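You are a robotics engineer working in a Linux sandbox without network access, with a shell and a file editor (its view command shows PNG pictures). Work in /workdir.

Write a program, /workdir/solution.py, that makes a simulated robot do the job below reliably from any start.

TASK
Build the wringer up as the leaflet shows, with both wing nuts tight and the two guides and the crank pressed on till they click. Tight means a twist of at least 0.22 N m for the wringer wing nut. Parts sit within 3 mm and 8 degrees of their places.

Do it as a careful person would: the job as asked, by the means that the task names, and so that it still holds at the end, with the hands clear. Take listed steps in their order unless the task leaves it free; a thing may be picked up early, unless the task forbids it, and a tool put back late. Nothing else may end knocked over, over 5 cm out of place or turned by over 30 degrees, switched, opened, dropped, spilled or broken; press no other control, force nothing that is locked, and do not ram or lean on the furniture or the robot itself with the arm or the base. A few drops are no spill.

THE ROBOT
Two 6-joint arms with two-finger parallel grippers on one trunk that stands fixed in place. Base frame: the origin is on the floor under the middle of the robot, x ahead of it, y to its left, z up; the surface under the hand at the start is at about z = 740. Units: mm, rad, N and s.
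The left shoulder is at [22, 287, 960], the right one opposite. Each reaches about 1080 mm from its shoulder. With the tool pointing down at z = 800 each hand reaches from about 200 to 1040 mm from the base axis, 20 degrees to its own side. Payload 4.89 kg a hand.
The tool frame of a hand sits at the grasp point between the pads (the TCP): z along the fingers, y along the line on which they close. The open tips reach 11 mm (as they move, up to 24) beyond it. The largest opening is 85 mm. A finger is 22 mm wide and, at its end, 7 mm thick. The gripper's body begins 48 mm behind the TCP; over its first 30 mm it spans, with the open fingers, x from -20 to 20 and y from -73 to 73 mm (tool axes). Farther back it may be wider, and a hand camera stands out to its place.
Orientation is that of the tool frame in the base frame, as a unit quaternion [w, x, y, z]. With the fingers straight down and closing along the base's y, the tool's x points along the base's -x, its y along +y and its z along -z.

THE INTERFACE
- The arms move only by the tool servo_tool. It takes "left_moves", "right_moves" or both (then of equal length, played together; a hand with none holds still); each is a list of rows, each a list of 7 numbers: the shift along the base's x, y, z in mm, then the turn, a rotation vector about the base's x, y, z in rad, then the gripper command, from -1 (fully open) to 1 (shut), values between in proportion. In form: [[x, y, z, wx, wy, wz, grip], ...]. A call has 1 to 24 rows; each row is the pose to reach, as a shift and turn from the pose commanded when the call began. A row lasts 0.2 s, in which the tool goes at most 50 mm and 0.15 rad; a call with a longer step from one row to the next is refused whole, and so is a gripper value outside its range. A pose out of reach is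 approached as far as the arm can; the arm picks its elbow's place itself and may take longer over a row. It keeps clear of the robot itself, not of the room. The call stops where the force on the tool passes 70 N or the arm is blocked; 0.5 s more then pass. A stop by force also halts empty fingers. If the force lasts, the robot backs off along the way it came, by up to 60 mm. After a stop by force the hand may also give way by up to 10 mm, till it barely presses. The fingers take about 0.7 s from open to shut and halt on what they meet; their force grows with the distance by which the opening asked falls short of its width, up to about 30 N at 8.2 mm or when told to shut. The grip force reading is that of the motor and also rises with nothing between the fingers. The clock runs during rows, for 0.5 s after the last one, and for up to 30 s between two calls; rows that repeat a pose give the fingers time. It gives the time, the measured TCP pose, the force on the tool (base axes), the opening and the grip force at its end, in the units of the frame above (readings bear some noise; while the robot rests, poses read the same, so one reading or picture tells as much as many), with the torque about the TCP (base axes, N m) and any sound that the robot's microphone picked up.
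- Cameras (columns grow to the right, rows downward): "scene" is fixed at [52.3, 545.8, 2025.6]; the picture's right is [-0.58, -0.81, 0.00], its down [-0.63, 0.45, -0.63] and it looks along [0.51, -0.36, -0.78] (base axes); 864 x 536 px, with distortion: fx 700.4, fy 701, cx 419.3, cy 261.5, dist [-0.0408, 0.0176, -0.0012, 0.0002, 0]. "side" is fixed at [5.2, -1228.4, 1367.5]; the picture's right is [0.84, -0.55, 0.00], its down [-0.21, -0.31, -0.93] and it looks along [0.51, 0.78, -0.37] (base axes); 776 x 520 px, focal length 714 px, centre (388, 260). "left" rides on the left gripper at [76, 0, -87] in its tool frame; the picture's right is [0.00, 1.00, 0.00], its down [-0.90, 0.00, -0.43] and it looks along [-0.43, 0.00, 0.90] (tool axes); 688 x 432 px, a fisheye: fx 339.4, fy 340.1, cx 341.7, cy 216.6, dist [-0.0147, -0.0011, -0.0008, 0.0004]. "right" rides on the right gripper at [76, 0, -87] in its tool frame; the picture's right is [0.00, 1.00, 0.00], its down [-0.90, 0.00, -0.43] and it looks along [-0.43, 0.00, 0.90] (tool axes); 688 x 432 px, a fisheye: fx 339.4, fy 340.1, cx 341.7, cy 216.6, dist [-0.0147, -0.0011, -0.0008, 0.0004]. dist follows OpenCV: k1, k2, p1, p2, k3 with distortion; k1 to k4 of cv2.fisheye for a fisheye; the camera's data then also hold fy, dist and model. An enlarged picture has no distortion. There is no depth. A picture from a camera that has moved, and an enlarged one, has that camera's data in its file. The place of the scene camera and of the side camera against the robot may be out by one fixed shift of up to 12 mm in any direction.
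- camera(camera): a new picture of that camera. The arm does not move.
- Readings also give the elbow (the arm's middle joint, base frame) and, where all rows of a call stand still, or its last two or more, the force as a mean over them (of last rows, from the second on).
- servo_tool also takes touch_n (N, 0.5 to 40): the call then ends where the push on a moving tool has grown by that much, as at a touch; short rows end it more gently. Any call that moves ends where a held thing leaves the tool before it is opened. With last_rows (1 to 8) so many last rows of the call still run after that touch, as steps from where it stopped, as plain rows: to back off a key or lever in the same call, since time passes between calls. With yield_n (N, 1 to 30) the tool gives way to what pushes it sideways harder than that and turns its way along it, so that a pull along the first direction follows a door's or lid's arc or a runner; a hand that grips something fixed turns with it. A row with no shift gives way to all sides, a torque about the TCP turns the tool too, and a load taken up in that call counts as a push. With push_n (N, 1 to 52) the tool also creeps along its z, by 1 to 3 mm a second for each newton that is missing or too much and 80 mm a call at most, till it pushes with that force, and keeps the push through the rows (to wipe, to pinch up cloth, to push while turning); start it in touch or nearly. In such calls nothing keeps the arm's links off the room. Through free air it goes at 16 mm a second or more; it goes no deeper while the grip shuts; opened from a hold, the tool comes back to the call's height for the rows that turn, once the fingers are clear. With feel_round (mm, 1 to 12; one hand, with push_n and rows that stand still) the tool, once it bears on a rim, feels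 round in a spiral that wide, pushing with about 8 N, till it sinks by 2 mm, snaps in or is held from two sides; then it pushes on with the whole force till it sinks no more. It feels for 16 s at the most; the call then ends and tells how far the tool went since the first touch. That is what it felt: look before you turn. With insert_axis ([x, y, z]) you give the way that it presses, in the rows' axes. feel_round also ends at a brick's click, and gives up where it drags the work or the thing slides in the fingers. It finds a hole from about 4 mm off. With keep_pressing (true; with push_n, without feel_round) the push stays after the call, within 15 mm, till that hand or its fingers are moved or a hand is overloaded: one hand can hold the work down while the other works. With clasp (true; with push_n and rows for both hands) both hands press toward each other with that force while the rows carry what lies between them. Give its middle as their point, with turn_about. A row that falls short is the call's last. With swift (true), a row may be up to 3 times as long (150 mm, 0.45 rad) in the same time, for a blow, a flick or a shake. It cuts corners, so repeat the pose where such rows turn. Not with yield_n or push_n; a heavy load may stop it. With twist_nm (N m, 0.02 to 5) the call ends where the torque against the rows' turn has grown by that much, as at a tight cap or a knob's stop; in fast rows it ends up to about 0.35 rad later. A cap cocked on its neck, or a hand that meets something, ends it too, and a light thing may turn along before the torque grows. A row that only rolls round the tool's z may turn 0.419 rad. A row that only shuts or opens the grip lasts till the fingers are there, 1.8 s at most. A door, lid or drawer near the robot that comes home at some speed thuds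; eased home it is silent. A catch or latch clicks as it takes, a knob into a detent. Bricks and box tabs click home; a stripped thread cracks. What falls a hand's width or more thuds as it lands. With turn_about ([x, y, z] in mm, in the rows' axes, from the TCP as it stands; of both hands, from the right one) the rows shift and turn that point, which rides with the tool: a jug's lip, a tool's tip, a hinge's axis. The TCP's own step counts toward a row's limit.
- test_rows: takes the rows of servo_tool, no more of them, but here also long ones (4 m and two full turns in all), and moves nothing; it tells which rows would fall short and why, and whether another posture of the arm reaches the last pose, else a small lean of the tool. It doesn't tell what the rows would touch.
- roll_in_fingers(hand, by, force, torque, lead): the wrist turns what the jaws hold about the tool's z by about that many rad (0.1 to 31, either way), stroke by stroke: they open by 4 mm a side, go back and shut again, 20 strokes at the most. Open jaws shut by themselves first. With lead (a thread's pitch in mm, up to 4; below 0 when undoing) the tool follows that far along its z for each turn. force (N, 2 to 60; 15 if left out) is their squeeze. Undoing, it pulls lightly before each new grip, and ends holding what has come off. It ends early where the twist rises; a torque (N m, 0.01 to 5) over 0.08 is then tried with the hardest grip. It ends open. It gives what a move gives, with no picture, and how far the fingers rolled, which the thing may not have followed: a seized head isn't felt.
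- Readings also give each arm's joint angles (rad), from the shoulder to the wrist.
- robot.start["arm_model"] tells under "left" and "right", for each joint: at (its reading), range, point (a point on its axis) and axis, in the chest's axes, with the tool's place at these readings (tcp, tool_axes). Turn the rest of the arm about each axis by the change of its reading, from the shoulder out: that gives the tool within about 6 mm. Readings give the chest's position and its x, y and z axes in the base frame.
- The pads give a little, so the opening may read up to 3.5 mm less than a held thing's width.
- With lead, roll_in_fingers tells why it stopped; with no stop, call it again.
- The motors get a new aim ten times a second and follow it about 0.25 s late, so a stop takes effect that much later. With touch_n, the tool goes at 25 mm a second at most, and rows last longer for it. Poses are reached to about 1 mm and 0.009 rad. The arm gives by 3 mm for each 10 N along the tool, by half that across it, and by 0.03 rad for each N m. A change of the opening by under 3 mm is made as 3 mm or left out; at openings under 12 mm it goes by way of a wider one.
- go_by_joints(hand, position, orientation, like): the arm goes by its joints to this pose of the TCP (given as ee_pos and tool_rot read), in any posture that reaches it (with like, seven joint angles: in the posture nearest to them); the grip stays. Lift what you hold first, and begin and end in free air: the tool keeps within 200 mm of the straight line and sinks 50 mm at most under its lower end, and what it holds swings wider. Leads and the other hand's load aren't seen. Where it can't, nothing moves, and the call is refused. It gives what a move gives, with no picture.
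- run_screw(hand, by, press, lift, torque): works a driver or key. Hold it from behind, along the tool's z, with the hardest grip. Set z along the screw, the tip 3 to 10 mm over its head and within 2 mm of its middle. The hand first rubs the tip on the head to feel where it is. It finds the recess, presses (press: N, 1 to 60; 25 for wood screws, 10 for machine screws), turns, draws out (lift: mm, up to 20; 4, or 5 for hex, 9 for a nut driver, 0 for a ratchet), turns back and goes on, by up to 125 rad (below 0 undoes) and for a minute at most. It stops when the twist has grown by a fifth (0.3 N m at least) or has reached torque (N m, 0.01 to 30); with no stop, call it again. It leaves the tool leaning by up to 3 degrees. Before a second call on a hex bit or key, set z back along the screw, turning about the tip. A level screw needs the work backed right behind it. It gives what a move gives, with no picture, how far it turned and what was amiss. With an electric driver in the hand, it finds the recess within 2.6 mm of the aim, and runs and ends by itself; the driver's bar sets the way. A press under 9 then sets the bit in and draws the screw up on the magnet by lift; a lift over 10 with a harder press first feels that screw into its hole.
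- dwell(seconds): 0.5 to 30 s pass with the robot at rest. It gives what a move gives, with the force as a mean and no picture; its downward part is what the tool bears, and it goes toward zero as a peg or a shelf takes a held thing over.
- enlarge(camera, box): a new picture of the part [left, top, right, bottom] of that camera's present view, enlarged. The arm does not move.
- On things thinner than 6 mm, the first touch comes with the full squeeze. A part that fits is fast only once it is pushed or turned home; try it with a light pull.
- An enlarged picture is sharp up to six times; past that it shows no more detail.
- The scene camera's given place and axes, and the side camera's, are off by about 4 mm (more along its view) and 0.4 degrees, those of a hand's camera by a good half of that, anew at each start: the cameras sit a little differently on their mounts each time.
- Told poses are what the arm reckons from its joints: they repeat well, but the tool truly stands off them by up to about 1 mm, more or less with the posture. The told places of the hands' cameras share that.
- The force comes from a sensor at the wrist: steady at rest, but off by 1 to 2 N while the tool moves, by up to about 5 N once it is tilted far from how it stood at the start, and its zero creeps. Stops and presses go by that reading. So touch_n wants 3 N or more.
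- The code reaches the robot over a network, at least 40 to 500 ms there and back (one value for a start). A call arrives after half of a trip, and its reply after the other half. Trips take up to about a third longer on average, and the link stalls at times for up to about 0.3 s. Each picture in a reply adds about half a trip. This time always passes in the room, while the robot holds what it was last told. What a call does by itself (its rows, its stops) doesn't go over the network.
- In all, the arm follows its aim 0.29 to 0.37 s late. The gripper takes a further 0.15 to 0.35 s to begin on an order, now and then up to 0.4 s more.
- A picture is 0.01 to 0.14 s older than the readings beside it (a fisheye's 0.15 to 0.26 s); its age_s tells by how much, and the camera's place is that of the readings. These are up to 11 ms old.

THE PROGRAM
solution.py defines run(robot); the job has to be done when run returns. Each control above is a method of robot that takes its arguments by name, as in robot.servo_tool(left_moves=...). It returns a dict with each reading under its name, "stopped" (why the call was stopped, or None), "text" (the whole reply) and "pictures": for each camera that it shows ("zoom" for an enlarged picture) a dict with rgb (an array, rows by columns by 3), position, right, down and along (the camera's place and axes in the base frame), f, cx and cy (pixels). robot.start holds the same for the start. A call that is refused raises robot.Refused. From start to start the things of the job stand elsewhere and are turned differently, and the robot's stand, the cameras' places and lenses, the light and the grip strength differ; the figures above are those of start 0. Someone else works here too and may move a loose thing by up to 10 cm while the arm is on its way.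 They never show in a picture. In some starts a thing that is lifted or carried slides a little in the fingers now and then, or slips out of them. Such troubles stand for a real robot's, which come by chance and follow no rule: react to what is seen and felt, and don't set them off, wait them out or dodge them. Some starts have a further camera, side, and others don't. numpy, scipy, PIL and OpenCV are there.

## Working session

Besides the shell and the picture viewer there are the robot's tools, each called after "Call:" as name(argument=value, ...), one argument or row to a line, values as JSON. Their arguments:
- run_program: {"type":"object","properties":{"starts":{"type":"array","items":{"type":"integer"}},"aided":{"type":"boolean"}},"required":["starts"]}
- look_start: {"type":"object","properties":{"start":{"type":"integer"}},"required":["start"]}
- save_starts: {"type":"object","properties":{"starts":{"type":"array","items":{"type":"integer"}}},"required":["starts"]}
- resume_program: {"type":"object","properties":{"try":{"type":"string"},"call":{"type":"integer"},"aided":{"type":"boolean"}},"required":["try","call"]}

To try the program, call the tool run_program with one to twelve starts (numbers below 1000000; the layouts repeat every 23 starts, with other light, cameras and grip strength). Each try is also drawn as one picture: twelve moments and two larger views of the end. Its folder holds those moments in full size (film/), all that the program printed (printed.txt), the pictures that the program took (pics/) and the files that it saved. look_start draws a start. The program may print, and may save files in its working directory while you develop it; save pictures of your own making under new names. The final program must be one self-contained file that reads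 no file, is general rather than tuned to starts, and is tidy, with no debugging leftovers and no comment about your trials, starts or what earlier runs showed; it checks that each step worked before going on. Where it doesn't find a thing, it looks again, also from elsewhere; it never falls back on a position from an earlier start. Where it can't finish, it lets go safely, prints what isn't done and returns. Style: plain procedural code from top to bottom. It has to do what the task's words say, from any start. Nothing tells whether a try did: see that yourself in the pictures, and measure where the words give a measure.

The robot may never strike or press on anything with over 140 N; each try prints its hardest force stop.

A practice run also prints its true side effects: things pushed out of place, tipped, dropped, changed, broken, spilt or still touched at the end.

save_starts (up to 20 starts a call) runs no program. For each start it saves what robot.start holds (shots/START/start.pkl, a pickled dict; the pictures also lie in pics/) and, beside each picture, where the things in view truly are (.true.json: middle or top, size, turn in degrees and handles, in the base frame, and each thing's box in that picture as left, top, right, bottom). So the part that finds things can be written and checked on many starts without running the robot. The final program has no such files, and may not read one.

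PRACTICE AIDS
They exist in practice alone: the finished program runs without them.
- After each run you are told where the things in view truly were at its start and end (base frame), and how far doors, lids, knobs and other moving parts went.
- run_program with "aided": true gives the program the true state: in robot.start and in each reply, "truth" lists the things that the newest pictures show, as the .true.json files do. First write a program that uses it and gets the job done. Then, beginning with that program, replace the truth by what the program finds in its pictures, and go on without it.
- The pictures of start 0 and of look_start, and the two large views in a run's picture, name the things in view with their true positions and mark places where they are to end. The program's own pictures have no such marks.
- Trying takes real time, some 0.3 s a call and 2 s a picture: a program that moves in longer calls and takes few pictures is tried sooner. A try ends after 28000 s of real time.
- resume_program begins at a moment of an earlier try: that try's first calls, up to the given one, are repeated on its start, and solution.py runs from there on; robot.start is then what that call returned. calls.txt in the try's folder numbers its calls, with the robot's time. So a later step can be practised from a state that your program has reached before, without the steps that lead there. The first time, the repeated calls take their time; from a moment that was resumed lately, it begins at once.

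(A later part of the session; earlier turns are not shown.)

```bash
cd /workdir; cat dev/src/01_head* dev/src/02_shapes* dev/src/03_reach*
```

```text
"""Builds the hand wringer in the order of its leaflet.

The hand cameras find every part by matching its shape to the pictures. A part is picked up,
put down and taken anew until it lies well in a hand that reaches its place, and is then
fitted by sight and by touch. Lengths are in mm; a pose is a 4 x 4 matrix.
"""
import re
from functools import lru_cache
from itertools import product
from types import SimpleNamespace as Record

import cv2
import numpy as np
from numpy.linalg import inv, norm
from scipy.spatial import ConvexHull
from scipy.spatial.transform import Rotation


# ---------------------------------------------------------------- poses

def pose(axes, origin=(0, 0, 0)):
    T = np.eye(4)
    T[:3, :3], T[:3, 3] = axes, origin
    return T


def shift(x=0, y=0, z=0):
    return pose(np.eye(3), (x, y, z))


def turn(axis, degrees):
    i, j = {"x": (1, 2), "y": (2, 0), "z": (0, 1)}[axis]
    T = np.eye(4)
    T[i, i] = T[j, j] = np.cos(np.radians(degrees))
    T[j, i] = np.sin(np.radians(degrees))
    T[i, j] = -T[j, i]
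    return T


def motion(v):
    """The pose for a shift v[:3] and a rotation vector v[3:]."""
    return pose(cv2.Rodrigues(np.array(v[3:6], float))[0], v[:3])


def nudged(T, v):
    """T shifted, and turned about its own origin, along the outer axes."""
    return pose(motion(v)[:3, :3] @ T[:3, :3], T[:3, 3] + v[:3])


def between(A, B):
    """The nudge that takes A to B."""
    return np.r_[B[:3, 3] - A[:3, 3], Rotation.from_matrix(B[:3, :3] @ A[:3, :3].T).as_rotvec()]


def remoteness(A, B):
    """How far two poses are apart, for points some 100 mm from their origins."""
    return norm(between(A, B) * (1, 1, 1, 100, 100, 100))


def apply(T, points):
    return np.asarray(points, float) @ T[:3, :3].T + T[:3, 3]


def across(v, axis):
    """The part of a vector that lies across the axis."""
    return v - axis * (v @ axis)


def unit(v):
    return v / (norm(v, axis=-1, keepdims=True) + 1e-12)


# ---------------------------------------------------------------- shapes

TABLE, GREEN, WOOD, BROWN, BLACK, BRASS, STEEL, RED, CREAM, TIMBER, SHINY = range(11)
SIDES = (1, -1)

# The frame's axes: origin on the table between the uprights, x away from the feed board,
# y along the rollers and away from the crank.
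BASE_TOP, SLOT_FLOOR, POST_TOP, STUD_TOP = 12, 81, 203.5, 225.5
UPRIGHT_Y, STUD_X = 119, 23
PIN_X, PIN_Y, PIN_FOOT, PIN_TOP = -56, 85, 98.7, 123
AXLE_Z, AXLE_END = 95, 160


def box(x0, x1, y0, y1, z0, z1, bevel=0):
    lo, hi = np.minimum([x0, y0, z0], [x1, y1, z1]), np.maximum([x0, y0, z0], [x1, y1, z1])
    signs = np.array(list(product(SIDES, repeat=3)))
    return np.vstack([(lo + hi) / 2 + signs * ((hi - lo) / 2 - bevel * (1 - e)) for e in np.eye(3)])


def lathe(profile, x=0, y=0):
    """A round body along z, from pairs of radius and height."""
    a = np.arange(28) * 2 * np.pi / 28
    return np.vstack([np.c_[x + r * np.cos(a), y + r * np.sin(a), z + 0 * a] for r, z in profile])


def shape(*bodies):
    """A shape of convex bodies (colour, corners), with points strewn along their edges."""
    corners = np.vstack([points for _, points in bodies])
    lo, hi = corners.min(0), corners.max(0)
    spacing = np.clip(norm(hi - lo) / 70, 1, 3)
    planes, hulls, rows = [], [], []
    for k, (colour, points) in enumerate(bodies):
        hull = ConvexHull(points)
        planes.append(np.unique(hull.equations.round(5), axis=0))
        hulls.append(points[hull.vertices])
        for i, neighbours in enumerate(hull.neighbors):
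            for j in neighbours[neighbours > i]:
                n1, n2 = hull.equations[[i, j], :3]
                if n1 @ n2 < 0.99999 and colour != SHINY:
                    a, b = points[np.intersect1d(hull.simplices[i], hull.simplices[j])]
                    count = max(1, int(norm(b - a) / spacing))
                    rows += [np.r_[a + (b - a) * (m + 0.5) / count, unit(b - a), n1, n2, colour, k]
                             for m in range(count)]
    rows = np.array(rows)
    for k, p in enumerate(planes):
        rows = rows[(rows[:, 13] == k) | ((rows[:, :3] @ p[:, :3].T + p[:, 3]).max(1) > 0.05)]
    grid = lo + (hi - lo) * np.array(list(product(np.linspace(0.05, 0.95, 10), repeat=3)))
    within = np.array([(grid @ p[:, :3].T + p[:, 3]).max(1) < -0.5 for p in planes])
    sparse = rows[np.unique(rows[:, :3] // (3 * spacing), axis=0, return_index=True)[1], :3]
    return Record(planes=planes, hulls=hulls, colours=[colour for colour, _ in bodies],
                  bounds=[(hull.min(0), hull.max(0)) for hull in hulls], balls=np.c_[sparse, np.zeros(len(sparse))],
                  corners=np.vstack(hulls), extent=(lo, hi), middle=(lo + hi) / 2, radius=norm(hi - lo) / 2,
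                  points=rows[:, :3], along=rows[:, 3:6], face1=rows[:, 6:9], face2=rows[:, 9:12],
                  colour=rows[:, 12].astype(int), inner=[grid[mask] for mask in within])


def frame_shape():
    bodies = [(GREEN, box(-74.8, 59.4, -144.5, 144.5, 0, BASE_TOP, 2.55))]
    for s in SIDES:
        y0, y1 = s * UPRIGHT_Y - 10.9, s * UPRIGHT_Y + 10.9
        foot = np.vstack([box(-47.7, 47.7, y0, y1, 11, 11), box(-31, 31, y0, y1, SLOT_FLOOR, SLOT_FLOOR)])
        bodies += [(GREEN, box(k * 15.15, k * 30.85, y0, y1, SLOT_FLOOR - 1, POST_TOP, 0.5)) for k in SIDES]
        bodies += [
            (GREEN, foot),
            (GREEN, lathe([(8, BASE_TOP), (8, PIN_FOOT)], PIN_X, s * PIN_Y)),
            (STEEL, lathe([(4, PIN_FOOT), (4, PIN_TOP - 1), (3, PIN_TOP)], PIN_X, s * PIN_Y)),
            (STEEL, lathe([(3, POST_TOP), (3, STUD_TOP - 1), (2, STUD_TOP)], -s * STUD_X, s * UPRIGHT_Y))]
    return shape(*bodies)


def flanges(colour, height):
    return [(colour, box(k * 11.8, k * 15.68, s * 14.2, s * 21.33, 0, height)) for k in SIDES for s in SIDES]


def roller_shape(colour, end):
    return shape((colour, lathe([(19, -102), (20, -101), (20, 101), (19, 102)])),
                 (STEEL, lathe([(5, -133), (6, -132), (6, -102)])),
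                 (STEEL, lathe([(6, 102), (6, end - 1), (5, end)])))


def wing(side):
    outline = [(7, 2.5), (11.6, 3.6), (16.8, 10.4), (16.8, 15.4), (13.8, 18.8), (10.6, 17.8), (6.5, 9.7)]
    return BRASS, np.array([[side * x, y, z] for x, z in outline for y in (-1.6, 1.6)])


def trough_corners():
    outline = [(89.8, 22.2), (89.1, 24.7), (87.3, 26.5), (84.8, 27.2)]
    return np.array([[k * x, s * y, z] for x, y in outline for k in SIDES for s in SIDES for z in (0, 23.8)])


SHAPES = {
    "frame": frame_shape(),
    "trough": shape((STEEL, trough_corners())),
    "axle block": shape((BROWN, box(-15.68, 15.68, -14.2, 14.2, 0, 7)), *flanges(BROWN, 57),
                        *[(BROWN, box(-15.68, 15.68, s * 7, s * 14.2, 7, 57)) for s in SIDES]),
    "cream roller": roller_shape(CREAM, AXLE_END),
    "red roller": roller_shape(RED, 133),
    "pressure block": shape((WOOD, box(-15.68, 15.68, -14.2, 14.2, 0, 29.4)), *flanges(WOOD, 29.4),
                            (SHINY, lathe([(5, 29.4), (5, 39), (3.5, 41.1)]))),
    "spring": shape((BLACK, lathe([(8.45, 0.6), (9.45, 1.8), (9.45, 30.5), (8.45, 31.7)]))),
    "yoke": shape((GREEN, box(-107.2, 107.2, -14.4, 14.4, 0, 12, 0.5)),
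                  *[(GREEN, box(s * 107.2, s * 130.9, -33.9, 33.9, 0, 12, 0.5)) for s in SIDES]),
    "wing nut": shape((BRASS, lathe([(7.8, 0), (7.3, 9.5)])), wing(1), wing(-1)),
    "wings": shape((BRASS, lathe([(11.6, 3.6), (16.8, 10.4), (16.8, 15.4), (13.8, 18.8)]))),
    "feed board": shape((WOOD, box(-103, 103, -21, 21, 0, 12, 0.5))),
    "guide": shape((BLACK, lathe([(10.8, 0), (10.8, 13.1), (8.25, 20)])),
                   (BLACK, lathe([(8.25, 20), (8.05, 25)])),
                   (BLACK, lathe([(8.05, 25), (9.45, 30), (9.75, 31.8), (8.5, 32.8)]))),
    "crank": shape((GREEN, lathe([(11.85, 0), (11.85, 24), (10.4, 26)])),
                   (GREEN, box(0, 72.2, -6.85, 6.85, 17.45, 24.8)),
                   (BROWN, lathe([(5.5, 24.8), (8.8, 32), (12.2, 68.2), (8.4, 78.9), (6.4, 79.9)], 64.9))),
    "leaflet": shape((STEEL, apply(turn("y", 30), box(0, 3, -211, 211, 0, 301)))),
    "rack": shape((TIMBER, box(-61, 61, -139, 139, 0, 4)),
                  *[(TIMBER, box(x - 6.6, x + 6.6, s * 107, s * 122, 4, 36)) for x in (-50.4, -23.6, 23.6, 50.4) for s in SIDES]),
    "pad": shape((BLACK, np.array([[s * x, y, z] for s in SIDES for y in (0.05, 6.7) for x, z in
                                   [(11, -38), (11, -5.3), (10.65, -3.5), (9.6, -1.95), (8.1, -0.9), (6.25, -0.55)]]))),
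    "finger": shape((BLACK, np.vstack([box(-7.5, 7.5, 7, 11.5, -30, -4), box(-9, 9, 7, 15, -50, -38)])),
                    (BLACK, np.vstack([box(-20, 20, 1, 32, -55, -40), box(-20, 20, -12, 40, -75, -75)]))),
    "palm": shape((BLACK, box(-22, 22, -40, 40, -90, -62))),
}


def thing(kind, T):
    return Record(kind=kind, pose=T, fitted=False, judged=False)


def middle(item):
    return apply(item.pose, SHAPES[item.kind].middle)


def tip(opening):
    """How far the finger tips reach beyond the TCP."""
    return np.sqrt(57.5 ** 2 - (opening / 2 - 5.7) ** 2) - 33


def finger_poses(opening):
    return [turn("z", a) @ shift(0, opening / 2, tip(opening)) for a in (0, 180)]


def rests(kind, *ways):
    """The ways in which a thing lies on the table: (pose, yaws that look different, how unlikely)."""
    form, found = SHAPES[kind], []
    for T, span, doubt in ways:
        x, y, _ = apply(T, form.middle)
        T = shift(-x, -y, T[2, 3] - apply(T, form.corners)[:, 2].min()) @ T
        found.append((T, np.arange(-span / 2, span / 2, 4 if form.radius > 80 else 10), doubt))
    return found


UPRIGHT, ON_SIDE, HANDLE_UP = np.eye(4), turn("x", 90), turn("y", 16.1)
RESTS = {kind: rests(kind, *ways) for kind, ways in {
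    "frame": [(UPRIGHT, 96, 0)],
    "leaflet": [(UPRIGHT, 96, 0)],
    "rack": [(UPRIGHT, 180, 0)],
    "trough": [(UPRIGHT, 180, 0)],
    "axle block": [(UPRIGHT, 180, 0), (ON_SIDE, 360, 0.05), (turn("y", 90), 360, 0.05), (turn("x", 180), 180, 0.08)],
    "cream roller": [(ON_SIDE, 360, 0.01), (shift(z=6) @ ON_SIDE, 360, 0)],
    "red roller": [(ON_SIDE, 180, 0.01), (shift(z=6) @ ON_SIDE, 180, 0)],
    "pressure block": [(UPRIGHT, 180, 0), (ON_SIDE, 360, 0.05), (turn("y", 90), 360, 0.05)],
    "spring": [(UPRIGHT, 1, 0), (ON_SIDE, 180, 0.05)],
    "yoke": [(UPRIGHT, 180, 0)],
    "wing nut": [(UPRIGHT, 180, 0), (ON_SIDE, 360, 0), (turn("x", 121), 360, 0.05)],
    "feed board": [(UPRIGHT, 180, 0)],
    "guide": [(UPRIGHT, 1, 0), (turn("x", 93.5), 360, 0), (turn("x", 180), 1, 0.05)],
    "crank": [(turn("y", 1.7) @ turn("x", s * 85.7), 360, 0) for s in SIDES] + [(HANDLE_UP, 360, 0.01)],
}.items()}
ON_TABLE = (8, 8, 0.02, 0.0003, 0.0003, 0.2)

world = Record()


# ---------------------------------------------------------------- reach and room

DOWN = turn("y", 180)
UPPER_ARM, FOREARM, WRIST_ASIDE, WRIST_AHEAD, TOOL_LENGTH = 425, 392, 134, 100, 242
STRETCH, LINK_RADIUS = 813, 43
OVER_ALL = 270


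def posture(arm, T):
    """Heading, the wrist's distance and height, and the tool's pitch, sway and roll, for one pose or many."""
    x, y, z, p = np.moveaxis(T[..., :3, :], (-1, -2), (0, 1))
    wx, wy, wz = ((p - TOOL_LENGTH * z).T - arm.base).T
    heading = np.arctan2(wy, wx) + arm.side * np.arcsin(WRIST_ASIDE / np.hypot(wx, wy).clip(WRIST_ASIDE))
    c, s = np.cos(heading), np.sin(heading)
    pitch = np.arctan2(c * z[0] + s * z[1], -z[2])
    sway = np.arcsin((c * z[1] - s * z[0]).clip(-1, 1))
    roll = np.arctan2(s * x[0] - c * x[1], c * y[1] - s * y[0])
    out, up = c * wx + s * wy - WRIST_AHEAD * np.cos(pitch), wz - WRIST_AHEAD * np.sin(pitch)
    return np.stack([np.degrees(heading), out, up, *np.degrees([pitch, sway, roll])], axis=-1)


def tool_at(arm, q):
    heading, out, up, pitch, sway, roll = q
    return (shift(*arm.base) @ turn("z", heading) @ shift(out, -arm.side * WRIST_ASIDE, up) @ turn("y", -pitch)
            @ shift(WRIST_AHEAD) @ turn("x", sway) @ shift(z=-TOOL_LENGTH) @ turn("z", roll) @ DOWN)


def strain(arm, T):
    """How awkward tool poses are for the arm; infinite where it can't take them."""
    _, out, up, pitch, sway, roll = np.moveaxis(posture(arm, T), -1, 0)
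    spare = STRETCH - np.hypot(out, up)
    possible = (spare > -0.01) & (out > 220) & (abs(pitch - 8) < 62) & (abs(sway) < 56) & (abs(roll) < 168)
    cost = (1 - spare / 15).clip(0) + ((abs(roll) - 150) / 20).clip(0) + (sway / 90) ** 2 + (roll / 400) ** 2
    return np.where(possible, cost, np.inf)


def rod(a, b, radius):
    """A row of balls (x, y, z, radius) from a to b."""
    a, b = np.array([(*a, radius), (*b, radius)])
    count = int(norm(b - a) / min(max(0.8 * radius, 4), 20)) + 1
    return a + (b - a) * np.arange(count + 1)[:, None] / count


@lru_cache(maxsize=None)
def hand_balls(opening):
    w, end = opening / 2, tip(opening)
    swing = np.radians(33) - np.arcsin((w - 5.7) / 57.5)
    inner, outer = (w + 7.5, end - 44.5), (w + 25.5, end - 51)
    knuckle = (30.6 + 31.7 * np.cos(swing), -83.6 + 31.7 * np.sin(swing))
    links = [((10.5,), (w + 0.5, end - 0.5), (w + 7, end - 0.5), 0.5),
             ((2.4, 7.3), (w + 3.75, end - 3.75), (w + 3.75, end - 36), 3.75),
             ((3,), (w + 5.5, end - 12), (w + 9, end - 36), 5),
             ((7.5,), inner, outer, 6.5), ((4.5, 13.5), inner, (13.2, -77.5), 6.5),
             ((7,), outer, knuckle, 7), ((6,), knuckle, (30.6, -83.6), 8),
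             ((3, 8.5), (1, -50.5), (40, -50.5), 2.5), ((5,), (2, -58), (36, -58), 6),
             ((9,), (4, -73), (26, -77), 10), ((16,), (6, -94), (22, -94), 16)]
    quarter = np.vstack([rod((x, *a), (x, *b), radius) for xs, a, b, radius in links for x in xs])
    return np.vstack([quarter * (i, j, 1, 1) for i in SIDES for j in SIDES] + [
        rod((0, 0, -118), (0, 0, -TOOL_LENGTH - 32), 42), rod((78, 0, -102), (78, 0, -112), 20),
        rod((40, 0, -120), (70, 0, -120), 15)] + [rod((x, -20, z), (x, 20, z), 7) for x in (-37, -48) for z in (-85, -98, -111)])


def placed_balls(T, balls):
    return np.hstack([apply(T, balls[:, :3]), balls[:, 3:]])


def arm_balls(arm, T, opening, load=None):
    """Balls that fill the forearm, the wrist, the hand and its load."""
    heading, out, up, pitch, _, _ = posture(arm, T)
    span = np.hypot(out, up)
    rise = np.arctan2(up, out) + np.arccos(min(1, (span ** 2 + UPPER_ARM ** 2 - FOREARM ** 2) / (2 * span * UPPER_ARM)))
    bend = np.array([out, -arm.side * WRIST_ASIDE, up])
    ahead = turn("y", -pitch)[:3, 0]
    links = np.vstack([rod((UPPER_ARM * np.cos(rise), 0, UPPER_ARM * np.sin(rise)), (out, -7 * arm.side, up), LINK_RADIUS),
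                       rod((out, 17 * arm.side, up), bend, LINK_RADIUS),
                       rod(bend - 25 * ahead, bend + WRIST_AHEAD * ahead, LINK_RADIUS)])
    balls = [placed_balls(shift(*arm.base) @ turn("z", heading), links), placed_balls(T, hand_balls(round(opening)))]
    return np.vstack(balls + ([placed_balls(T @ load.grip, SHAPES[load.kind].balls)] if load else []))


def box_distance(points, lo, hi):
    return np.sqrt(((points - points.clip(lo[:, None], hi[:, None])) ** 2).sum(0))


def gaps(balls, things, enough=30):
    """The room between each ball and the nearest of the things."""
    room = np.full(len(balls), float(enough))
    low, high = (balls[:, :3] - balls[:, 3:]).min(0), (balls[:, :3] + balls[:, 3:]).max(0)
    for item in things:
        form, centre = SHAPES[item.kind], middle(item)
        if norm(centre - centre.clip(low, high)) > form.radius + enough:
            continue
        points = item.pose[:3, :3].T @ (balls[:, :3] - item.pose[:3, 3]).T
        near = np.flatnonzero(box_distance(points, *form.extent) - balls[:, 3] < room)
        points, radii = points[:, near], balls[near, 3]
        for planes, bounds in zip(form.planes, form.bounds) if len(near) else ():
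            rough = box_distance(points, *bounds) - radii
            i = np.flatnonzero(rough < room[near])
            if len(i):
                exact = (planes[:, :3] @ points[:, i] + planes[:, 3:]).max(0) - radii[i]
                room[near[i]] = np.minimum(room[near[i]], np.maximum(rough[i], exact))
    return room


def raised(arm, T, level, load=None):
    """T lifted till hand and load are that high over the table, and drawn in as far as reach and wall ask."""
    balls = arm_balls(arm, T, 20, load)
    q = posture(arm, T)
    q[2] += max(0, world.table_z + level - (balls[:, 2] - balls[:, 3]).min())
    q[1] -= max(0, (balls[:, 0] + balls[:, 3]).max() - world.table[1, 0])
    q[1] = min(q[1], np.sqrt(STRETCH ** 2 - q[2] ** 2))
    return tool_at(arm, q)


def way_up(arm, T, level, load=None):
    """Poses from T up to that level."""
    q, top = posture(arm, T), posture(arm, raised(arm, T, level, load))
    way = [np.r_[q[0], min(q[1], np.sqrt(STRETCH ** 2 - up ** 2)), up, q[3:]] for up in np.arange(q[2] + 20, top[2] - 5, 20)]
    return [T] + [tool_at(arm, step) for step in way + [top]]


def room_along(arm, way, opening, things, load=None):
    return gaps(np.vstack([arm_balls(arm, T, opening, load) for T in way]), things).min()
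```

```bash
cd /workdir; cat dev/src/04* dev/src/05*
```

```text
# ---------------------------------------------------------------- pictures

def camera_pose(shot):
    u, _, vt = np.linalg.svd(np.c_[shot["right"], shot["down"], shot["along"]])
    return pose(u @ vt, shot["position"])


def picture(arm, shot):
    """An enlarged picture with its pose, and its colours told against those of the table."""
    told = camera_pose(shot)
    rgb = cv2.GaussianBlur(shot["rgb"][..., :3].astype(np.float32), (0, 0), 1.0)
    r, g, b = np.moveaxis(np.log(rgb + 12), 2, 0)
    tint = np.dstack([(r + g + b) / 3, r - g - 0.45 * (g - b), g - b])
    some = tint[::4, ::4][rgb[::4, ::4].max(2) < 250]
    if arm.table_tint is None:
        yellowish = some[(some[:, 0] > 4.3) & (abs(some[:, 1]) < 0.1) & (some[:, 2] > 0.08)]
        table = np.median(yellowish if len(yellowish) else some, axis=0)
        if len(yellowish) > 0.15 * len(some):
            arm.table_tint = table
    else:
        table = arm.table_tint
    for _ in range(2):
        alike = some[(abs(some - table) < (0.6, 0.045, 0.06)).all(1)]
        if len(alike) > 0.1 * len(some):
            table = np.median(alike, axis=0)
    return Record(told=told, eye=told @ arm.camera_error, f=shot["f"],
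                  centre=np.array([shot["cx"], shot["cy"]]) - 0.4, size=np.array(rgb.shape[1::-1]),
                  tint=tint - table, lab=cv2.cvtColor(rgb / 255, cv2.COLOR_RGB2Lab),
                  tool=arm.tool, opening=arm.opening)


def likeness(tint, colour):
    """How well each pixel fits the colour, from 0 to 1."""
    def over(value, limit, width):
        return np.clip((value - limit) / width + 0.5, 0, 1)

    light, red, yellow = np.moveaxis(tint, -1, 0)
    if colour == GREEN:
        return over(-red, 0.17, 0.2) * over(-yellow, -0.3, 0.1)
    if colour == WOOD:
        return over(yellow + 0.7 * red, 0.09, 0.07) * over(-yellow, -0.38, 0.1) * over(-abs(red - 0.05), -0.09, 0.05)
    if colour == BROWN:
        return over(red - 0.2 * yellow, 0.105, 0.07) * over(-red, -0.45, 0.1) * over(-light, 0.2, 0.2)
    if colour == SHINY:
        return np.full_like(light, 0.7)
    if colour == TIMBER:
        return np.minimum(1, likeness(tint, WOOD) + likeness(tint, BROWN))
    if colour == BRASS:
        return over(yellow + 0.2 * np.maximum(light, 0), 0.28, 0.2)
    if colour == RED:
        return over(red, 0.4, 0.25)
    plain = over(-abs(red), -0.095, 0.06)
    if colour == BLACK:
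        grey = over(-yellow, 0.06, 0.06) * over(-light, 0.25, 0.25)
        return plain * np.maximum(grey, over(-light, 1.0, 0.3) * over(-yellow, -0.08, 0.06))
    if colour == STEEL:
        return plain * over(-yellow, 0.08, 0.08) * over(light, -1.1, 0.3)
    if colour == CREAM:
        pale = plain * over(-yellow, -0.08, 0.06) * over(light, -1.1, 0.3)
        return pale * (0.45 + 0.55 * over(0.25 * light - yellow, 0.07, 0.06))
    return plain * over(-abs(yellow), -0.09, 0.04) * over(light, -0.9, 0.2)


def project(pic, points):
    """Pixels of points that are given in the camera's axes."""
    return points[..., :2] / np.maximum(points[..., 2:], 5) * pic.f + pic.centre


def pixels(pic, points):
    return project(pic, apply(inv(pic.eye), points))


def on_level(pic, uv, z):
    """Where the rays of these pixels meet the level z."""
    uv = np.atleast_2d(uv)
    rays = np.c_[(uv - pic.centre) / pic.f, np.ones(len(uv))] @ pic.eye[:3, :3].T
    return pic.eye[:3, 3] + rays * (z - pic.eye[2, 3]) / np.minimum(rays[:, 2:], -1e-3)


def hand_things(tool, opening):
    return [thing("palm", tool)] + [thing(kind, tool @ T) for T in finger_poses(opening) for kind in ("pad", "finger")]


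def polygons(pic, item):
    """The bodies of a thing as the picture shows them: (colour, polygon), the farthest first."""
    form, T = SHAPES[item.kind], inv(pic.eye) @ item.pose
    bodies = sorted(zip(form.colours, (apply(T, hull) for hull in form.hulls)), key=lambda b: -norm(b[1].mean(0)))
    return [(colour, cv2.convexHull(project(pic, points).astype(np.float32))[:, 0])
            for colour, points in bodies if points[:, 2].max() > 5]


def fill(image, polygon, value):
    cv2.fillConvexPoly(image, np.round(polygon * 16).astype(np.int32), int(value), cv2.LINE_8, 4)


def covered(pic, items, grow=0):
    """The mask of the pixels that these things cover."""
    mask = np.zeros(pic.size[::-1], np.uint8)
    for item in items:
        for _, polygon in polygons(pic, item):
            fill(mask, polygon, 1)
    return cv2.dilate(mask, np.ones((2 * grow + 1,) * 2)) > 0


def hidden(points, eye, form):
    """Which of the points the shape hides from the eye, all in the shape's axes."""
    rays = unit(eye - points)
    out = np.zeros(len(points), bool)
    near = np.flatnonzero(norm(np.cross(form.middle - points, rays), axis=1) < form.radius)
    for planes in form.planes if len(near) else ():
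        slope = rays[near] @ planes[:, :3].T + 1e-9
        t = -(points[near] @ planes[:, :3].T + planes[:, 3] + 0.05) / slope
        leave = np.minimum(np.where(slope > 0, t, 1e9).min(1), norm(eye - points[near], axis=1))
        out[near] |= leave > np.where(slope < 0, t, 0).max(1).clip(0)
    return out


def in_view(pic, points, things):
    """Which of the points lie in the picture with none of the things before them."""
    seen = apply(inv(pic.eye), points)
    uv = project(pic, seen)
    free = (uv > 4).all(1) & (uv < pic.size - 5).all(1) & (seen[:, 2] > 20)
    for item in things:
        M = inv(item.pose)
        free[free] = ~hidden(apply(M, points[free]), apply(M, pic.eye[:3, 3]), SHAPES[item.kind])
    return free


def outline(pic, kind, T, others):
    """The visible outline of a shape at T in the camera's axes: points, pixels, outward normals, colours."""
    form = SHAPES[kind]
    sight = inv(T)[:3, 3] - form.points
    i = np.flatnonzero((sight * form.face1).sum(1) * (sight * form.face2).sum(1) < 0)
    i = i[in_view(pic, apply(pic.eye @ T, form.points[i]), [thing(kind, pic.eye @ T)] + others)]
    points = form.points[i]
    uv = project(pic, apply(T, points))
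    normal = unit(project(pic, apply(T, points + 0.1 * form.along[i])) - uv)[:, ::-1] * (1, -1)
    outward = project(pic, apply(T, points + 0.1 * (form.face1[i] + form.face2[i]))) - uv
    return points, uv, normal * np.sign((normal * outward).sum(1))[:, None], form.colour[i]


def find_edges(pic, uv, normal, colours, reach):
    """How far along each normal the body's colour ends, and how clear that edge is."""
    gap = int(np.clip(reach.mean(), 5, 8))
    steps = np.arange(-np.ceil(reach.max()) - gap / 2, np.ceil(reach.max()) + gap / 2 + 0.1, 0.5)
    tint = lab = 0
    for aside in (-1.5, 0, 1.5):
        at = (uv + aside * normal[:, ::-1] * (1, -1))[:, None] + steps[:, None] * normal[:, None]
        at = at.astype(np.float32)
        tint = tint + cv2.remap(pic.tint, at, None, cv2.INTER_LINEAR, borderMode=cv2.BORDER_REPLICATE) / 3
        lab = lab + cv2.remap(pic.lab, at, None, cv2.INTER_LINEAR, borderMode=cv2.BORDER_REPLICATE) / 3
    like = np.zeros(tint.shape[:2])
    for colour in set(colours):
        like[colours == colour] = likeness(tint[colours == colour], colour)
    slope = norm((lab[:, gap + 2:2 - gap] - lab[:, gap - 2:-gap - 2]) * (0.5, 1, 1), axis=2)
    inner, outer = like[:, :-2 * gap], like[:, 2 * gap:]
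    merit = np.sqrt(slope) * np.maximum(inner - outer, 0.5 * np.minimum(inner, 0.5) * (colours == CREAM)[:, None])
    steps = steps[gap:-gap]
    peak = (slope >= np.roll(slope, 1, 1)) & (slope > np.roll(slope, -1, 1))
    peak[:, [0, -1]] = False
    best = (merit * peak * np.exp(-(steps / reach[:, None]) ** 2)).argmax(1).clip(1, len(steps) - 2)
    row = np.arange(len(uv))
    a, b, c = (slope[row, best + k] for k in (-1, 0, 1))
    offset = steps[best] + 0.25 * ((a - c) / (a + c - 2 * b - 1e-6)).clip(-1, 1)
    return offset, ((merit * peak)[row, best] / 0.7 - 0.2).clip(0, 1)


def adjust(sightings, spread, reaches, start=None):
    """Fits unknowns of the given spread so that outlines fall on the pictures' edges.

    A sighting is (picture, kind, function from the unknowns to the pose in the camera's axes,
    things that may hide it). Gives the unknowns and the share of the outlines that agrees.
    """
    spread = np.array(spread, float)
    x = np.zeros(len(spread)) if start is None else start.copy()
    agree = [0]
    for reach in reaches:
        normal_matrix, pull, agree = np.eye(len(x)), -x / spread, []
        for pic, kind, placed, others in sightings:
            T = placed(x)
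            points, uv, normal, colours = outline(pic, kind, T, others)
            if len(points) < 5:
                continue
            scale = pic.f / apply(T, points)[:, 2]
            span = np.minimum(reach * scale + 2, 60)
            offset, weight = find_edges(pic, uv, normal, colours, span)
            agree += list((weight > 0.2) & (abs(offset) < 1 + 0.5 * scale))
            weight = weight / (1 + (offset / (0.5 * span)) ** 2) / (1.5 + 0.3 * scale)
            J = np.array([((project(pic, apply(placed(x + 1e-3 * step), points)) - uv) * normal).sum(1) * 1e3
                          for step in np.diag(spread)]) * weight
            normal_matrix += J @ J.T
            pull = pull + J @ (offset * weight)
        x += spread * np.linalg.solve(normal_matrix, pull)
    return x, sum(agree) / max(len(agree), 20)


def refine(pics, item, others, spread, reaches=(4, 3, 2, 1.2, 0.7, 0.5), axes=np.eye(4)):
    """The pose near the thing's that fits the pictures best. The spread is along the given axes."""
    about = pose(axes[:3, :3], middle(item))
    rest = inv(about) @ item.pose
    sightings = [(pic, item.kind, lambda x, M=inv(pic.eye) @ about: M @ motion(x) @ rest,
                  others + hand_things(pic.tool, pic.opening)) for pic in pics]
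    x, agree = adjust(sightings, spread, reaches)
    return about @ motion(x) @ rest, agree


def blind_mask(pic, others):
    return covered(pic, others + hand_things(pic.tool, pic.opening), 2)


def colour_match(pic, item, others):
    """The share of the thing that is in plain view, and the share of that which has its colours."""
    form, likes = SHAPES[item.kind], []
    for colour, points in zip(form.colours, form.inner):
        points = apply(item.pose, points)
        u, v = pixels(pic, points[in_view(pic, points, others + hand_things(pic.tool, pic.opening))]).astype(int).T
        likes += list(likeness(pic.tint[v, u], colour))
    return len(likes) / sum(map(len, form.inner)), sum(likes) / max(len(likes), 1)


def match_poses(pic, kind, guesses, reach, blind):
    """Slides each guess over the picture by up to reach mm. Gives (score, pose), the best first."""
    form = SHAPES[kind]
    centre = apply(guesses[0], form.middle)
    cell = np.clip(form.radius / 24, 1, max(2.5, form.radius / 60))
    zoom = min(1, apply(inv(pic.eye), centre)[2] / pic.f / cell)
    slack = int(reach / cell) + 2
    drawn = [[(c, (p + 0.5) * zoom - 0.5) for c, p in polygons(pic, thing(kind, T))] for T in guesses]
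    every = np.vstack([p for bodies in drawn for _, p in bodies]).clip(-pic.size * zoom, 2 * pic.size * zoom)
    low = np.floor(every.min(0)) - 5
    size = (every.max(0) + 6 - low).astype(int)
    crop = np.c_[np.eye(2), slack - low]

    def shrunk(image):
        small = cv2.resize(image.astype(np.float32), None, fx=zoom, fy=zoom, interpolation=cv2.INTER_AREA)
        return cv2.warpAffine(small, crop, tuple(size + 2 * slack), flags=cv2.INTER_NEAREST)

    free = shrunk(~blind)
    like = {colour: shrunk(likeness(pic.tint, colour) * ~blind) for colour in set(form.colours)}
    found = []
    for T, bodies in zip(guesses, drawn):
        labels = np.zeros(size[::-1], np.uint8)
        for colour, polygon in bodies:
            fill(labels, polygon - low, colour)
        inside = (labels > 0).astype(np.float32)
        score = -0.7 * cv2.matchTemplate(free, inside, cv2.TM_CCORR)
        for colour in like:
            body = (labels == colour).astype(np.float32)
            rim = cv2.dilate(body, np.ones((7, 7))) * (1 - inside)
            score += cv2.matchTemplate(like[colour], 1.7 * body - 0.7 * rim, cv2.TM_CCORR)
        _, top, _, at = cv2.minMaxLoc(score)
        old = apply(T, form.middle)
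        new = on_level(pic, pixels(pic, old) + (np.array(at) - slack) / zoom, old[2])[0]
        found.append((top / max(inside.sum(), 1), shift(*(new - old)) @ T))
    return sorted(found, key=lambda entry: -entry[0])


def recognise(pic, kinds, uv, reach, others):
    """The thing of one of these kinds that rests on the table near the pixel, with its score."""
    blind = blind_mask(pic, [other for other in others if other.kind != "rack"])
    best = (0, None)
    for kind in kinds:
        form, found = SHAPES[kind], []
        for rest, yaws, doubt in RESTS[kind]:
            height = world.table_z + apply(rest, form.middle)[2]
            x, y, _ = on_level(pic, uv, height)[0]
            guesses = [shift(x, y, world.table_z) @ turn("z", yaw) @ rest for yaw in yaws]
            found += [(score - doubt, doubt, T) for score, T in match_poses(pic, kind, guesses, reach, blind)[:3]]
        found.sort(key=lambda entry: -entry[0])
        for score, doubt, T in found[:5]:
            if score > max(0.15, found[0][0] - 0.2):
                T = match_poses(pic, kind, [T], reach / 2, blind)[0][1]
                wide = max(3, form.radius / 12)
                T, agree = refine([pic], thing(kind, T), others, ON_TABLE, (wide, wide, wide / 2, 1.5, 1, 0.6))
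                share, match = colour_match(pic, thing(kind, T), others)
                score = (agree + match) / 2 * min(1, share / 0.7) - doubt
                if score > best[0]:
                    best = (score, thing(kind, T))
    return best


def over_table(points):
    return ((points[..., :2] > world.table[0] + 6) & (points[..., :2] < world.table[1] - 6)).all(-1)


def patches(pic, colour, known, least):
    """Middles and half sizes (pixels) of the patches of a colour on the table that no known thing explains."""
    rows, columns = np.indices(known[::4, ::4].shape) * 4
    inside = over_table(on_level(pic, np.c_[columns.ravel(), rows.ravel()], world.table_z)).reshape(rows.shape)
    table = cv2.resize(inside.astype(np.uint8), tuple(pic.size), interpolation=cv2.INTER_NEAREST)
    mask = table & (likeness(pic.tint, colour) > 0.5) & ~known
    mask = cv2.morphologyEx(cv2.morphologyEx(mask, cv2.MORPH_OPEN, np.ones((3, 3))), cv2.MORPH_CLOSE, np.ones((5, 5)))
    found = []
    for left, top, width, height, area in cv2.connectedComponentsWithStats(mask)[2][1:]:
        uv = np.array([left + width / 2, top + height / 2])
        scale = pic.f / apply(inv(pic.eye), on_level(pic, uv, world.table_z))[0, 2]
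        if area / scale ** 2 > least:
            found.append((area / scale ** 2, uv, max(width, height) / 2 / scale))
    return sorted(found, key=lambda entry: -entry[0])




# ---------------------------------------------------------------- moves

class Setback(Exception):
    """A step did not work out; the part has to be looked for and tried anew."""


def note(reply):
    """Takes over the readings of a reply."""
    for arm in world.arms:
        if arm.name + "_ee_pos" in reply:
            w, x, y, z = reply[arm.name + "_tool_rot"]
            arm.tool = pose(Rotation.from_quat([x, y, z, w]).as_matrix(), reply[arm.name + "_ee_pos"])
            arm.opening = reply[arm.name + "_opening"]
            arm.force = np.array(reply[arm.name + "_ft_force"])
            arm.torque = np.array(reply[arm.name + "_ft_torque"])
    for sound in re.findall(r"snap|click|pop", "".join(re.findall(r"heard:.*", reply["text"]))):
        world.clicked = sound != "pop"
    return reply


def play(arm, poses, bearing=False, **options):
    """Plays poses as rows, and keeps track of the pose that is commanded.

    The tool only stands near that pose, and is held off it while it bears on something.
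    """
    rows = [[*map(float, between(arm.aim, T)), arm.jaws] for T in poses]
    reply = note(world.robot.servo_tool(**{arm.name + "_moves": rows}, **options))
    if "row's line" in (reply["stopped"] or ""):
        passed = [nudged(A, between(A, B) * share) for A, B in zip([arm.aim] + poses, poses)
                  for share in np.linspace(0, 1, 200 // len(poses))]
        arm.aim = min(passed, key=lambda T: remoteness(T, arm.tool))
    elif reply["stopped"] or "push_n" in options:
        arm.aim = arm.tool
    else:
        trust = 0 if bearing else 0.15 if remoteness(poses[-1], arm.tool) < 2.2 else 1
        arm.aim = nudged(poses[-1], trust * between(poses[-1], arm.tool))
    if arm.load and arm.opening < 2:
        kind, arm.load, world.last_seen = arm.load.kind, None, arm.tool[:3, 3]
        raise Setback(f"the {kind} slipped out of the fingers")
    return reply


def follow(arm, way, pace=1.0, **options):
    """Moves the tool through these poses till something stops it. Gives the last reply."""
    steps = [arm.aim]
    for T in way:
        last, gap = steps[-1], between(steps[-1], T)
        count = int(max(norm(gap[:3]) / 46, norm(gap[3:]) / 0.135) / pace) + 1
        steps += [nudged(last, gap * (k + 1) / count) for k in range(count)]
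    reply = play(arm, steps[1:23], **options)
    return follow(arm, steps[23:], pace, **options) if steps[23:] and not reply["stopped"] else reply


def set_jaws(arm, opening):
    arm.jaws = float(np.clip(1 - opening / 42.5, -1, 1))
    return play(arm, [arm.aim], True)


def route(arm, goal):
    """The lowest way to the goal that keeps clear of all that is known."""
    for level in (20, 70, 150, OVER_ALL) if world.surveyed else (OVER_ALL,):
        rise, fall = (way_up(arm, T, level, arm.load) for T in (arm.tool, goal))
        a, b = posture(arm, rise[-1]), posture(arm, fall[-1])
        count = int(norm((b - a) / (2.5, 40, 40, 7, 7, 7))) + 2
        over = [raised(arm, tool_at(arm, q), level, arm.load) for q in np.linspace(a, b, count)]
        if room_along(arm, over, arm.opening if arm.load else 70, world.things, arm.load) > 25:
            break
    return rise[1:-1] + over + fall[-2::-1]


def travel(arm, goal, opening=None):
    """Goes to the goal through free air, with the other arm out of the way, and sets the jaws up there."""
    for other in world.arms:
        if other is not arm:
            park(other)
    arm.parked = False
    way = route(arm, goal)
    if opening is not None and abs(opening - arm.opening) > 1.5:
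        top = int(np.argmax([T[2, 3] for T in way])) + 1
        follow(arm, way[:top])
        set_jaws(arm, opening)
        way = way[top - 1:]
    if stopped := follow(arm, way, 0.7 if arm.load else 1)["stopped"]:
        raise Setback(stopped)


def park(arm):
    if not arm.parked:
        follow(arm, route(arm, tool_at(arm, (arm.side * 45, 350, 420, 0, 0, 0))))
        arm.parked = True
```

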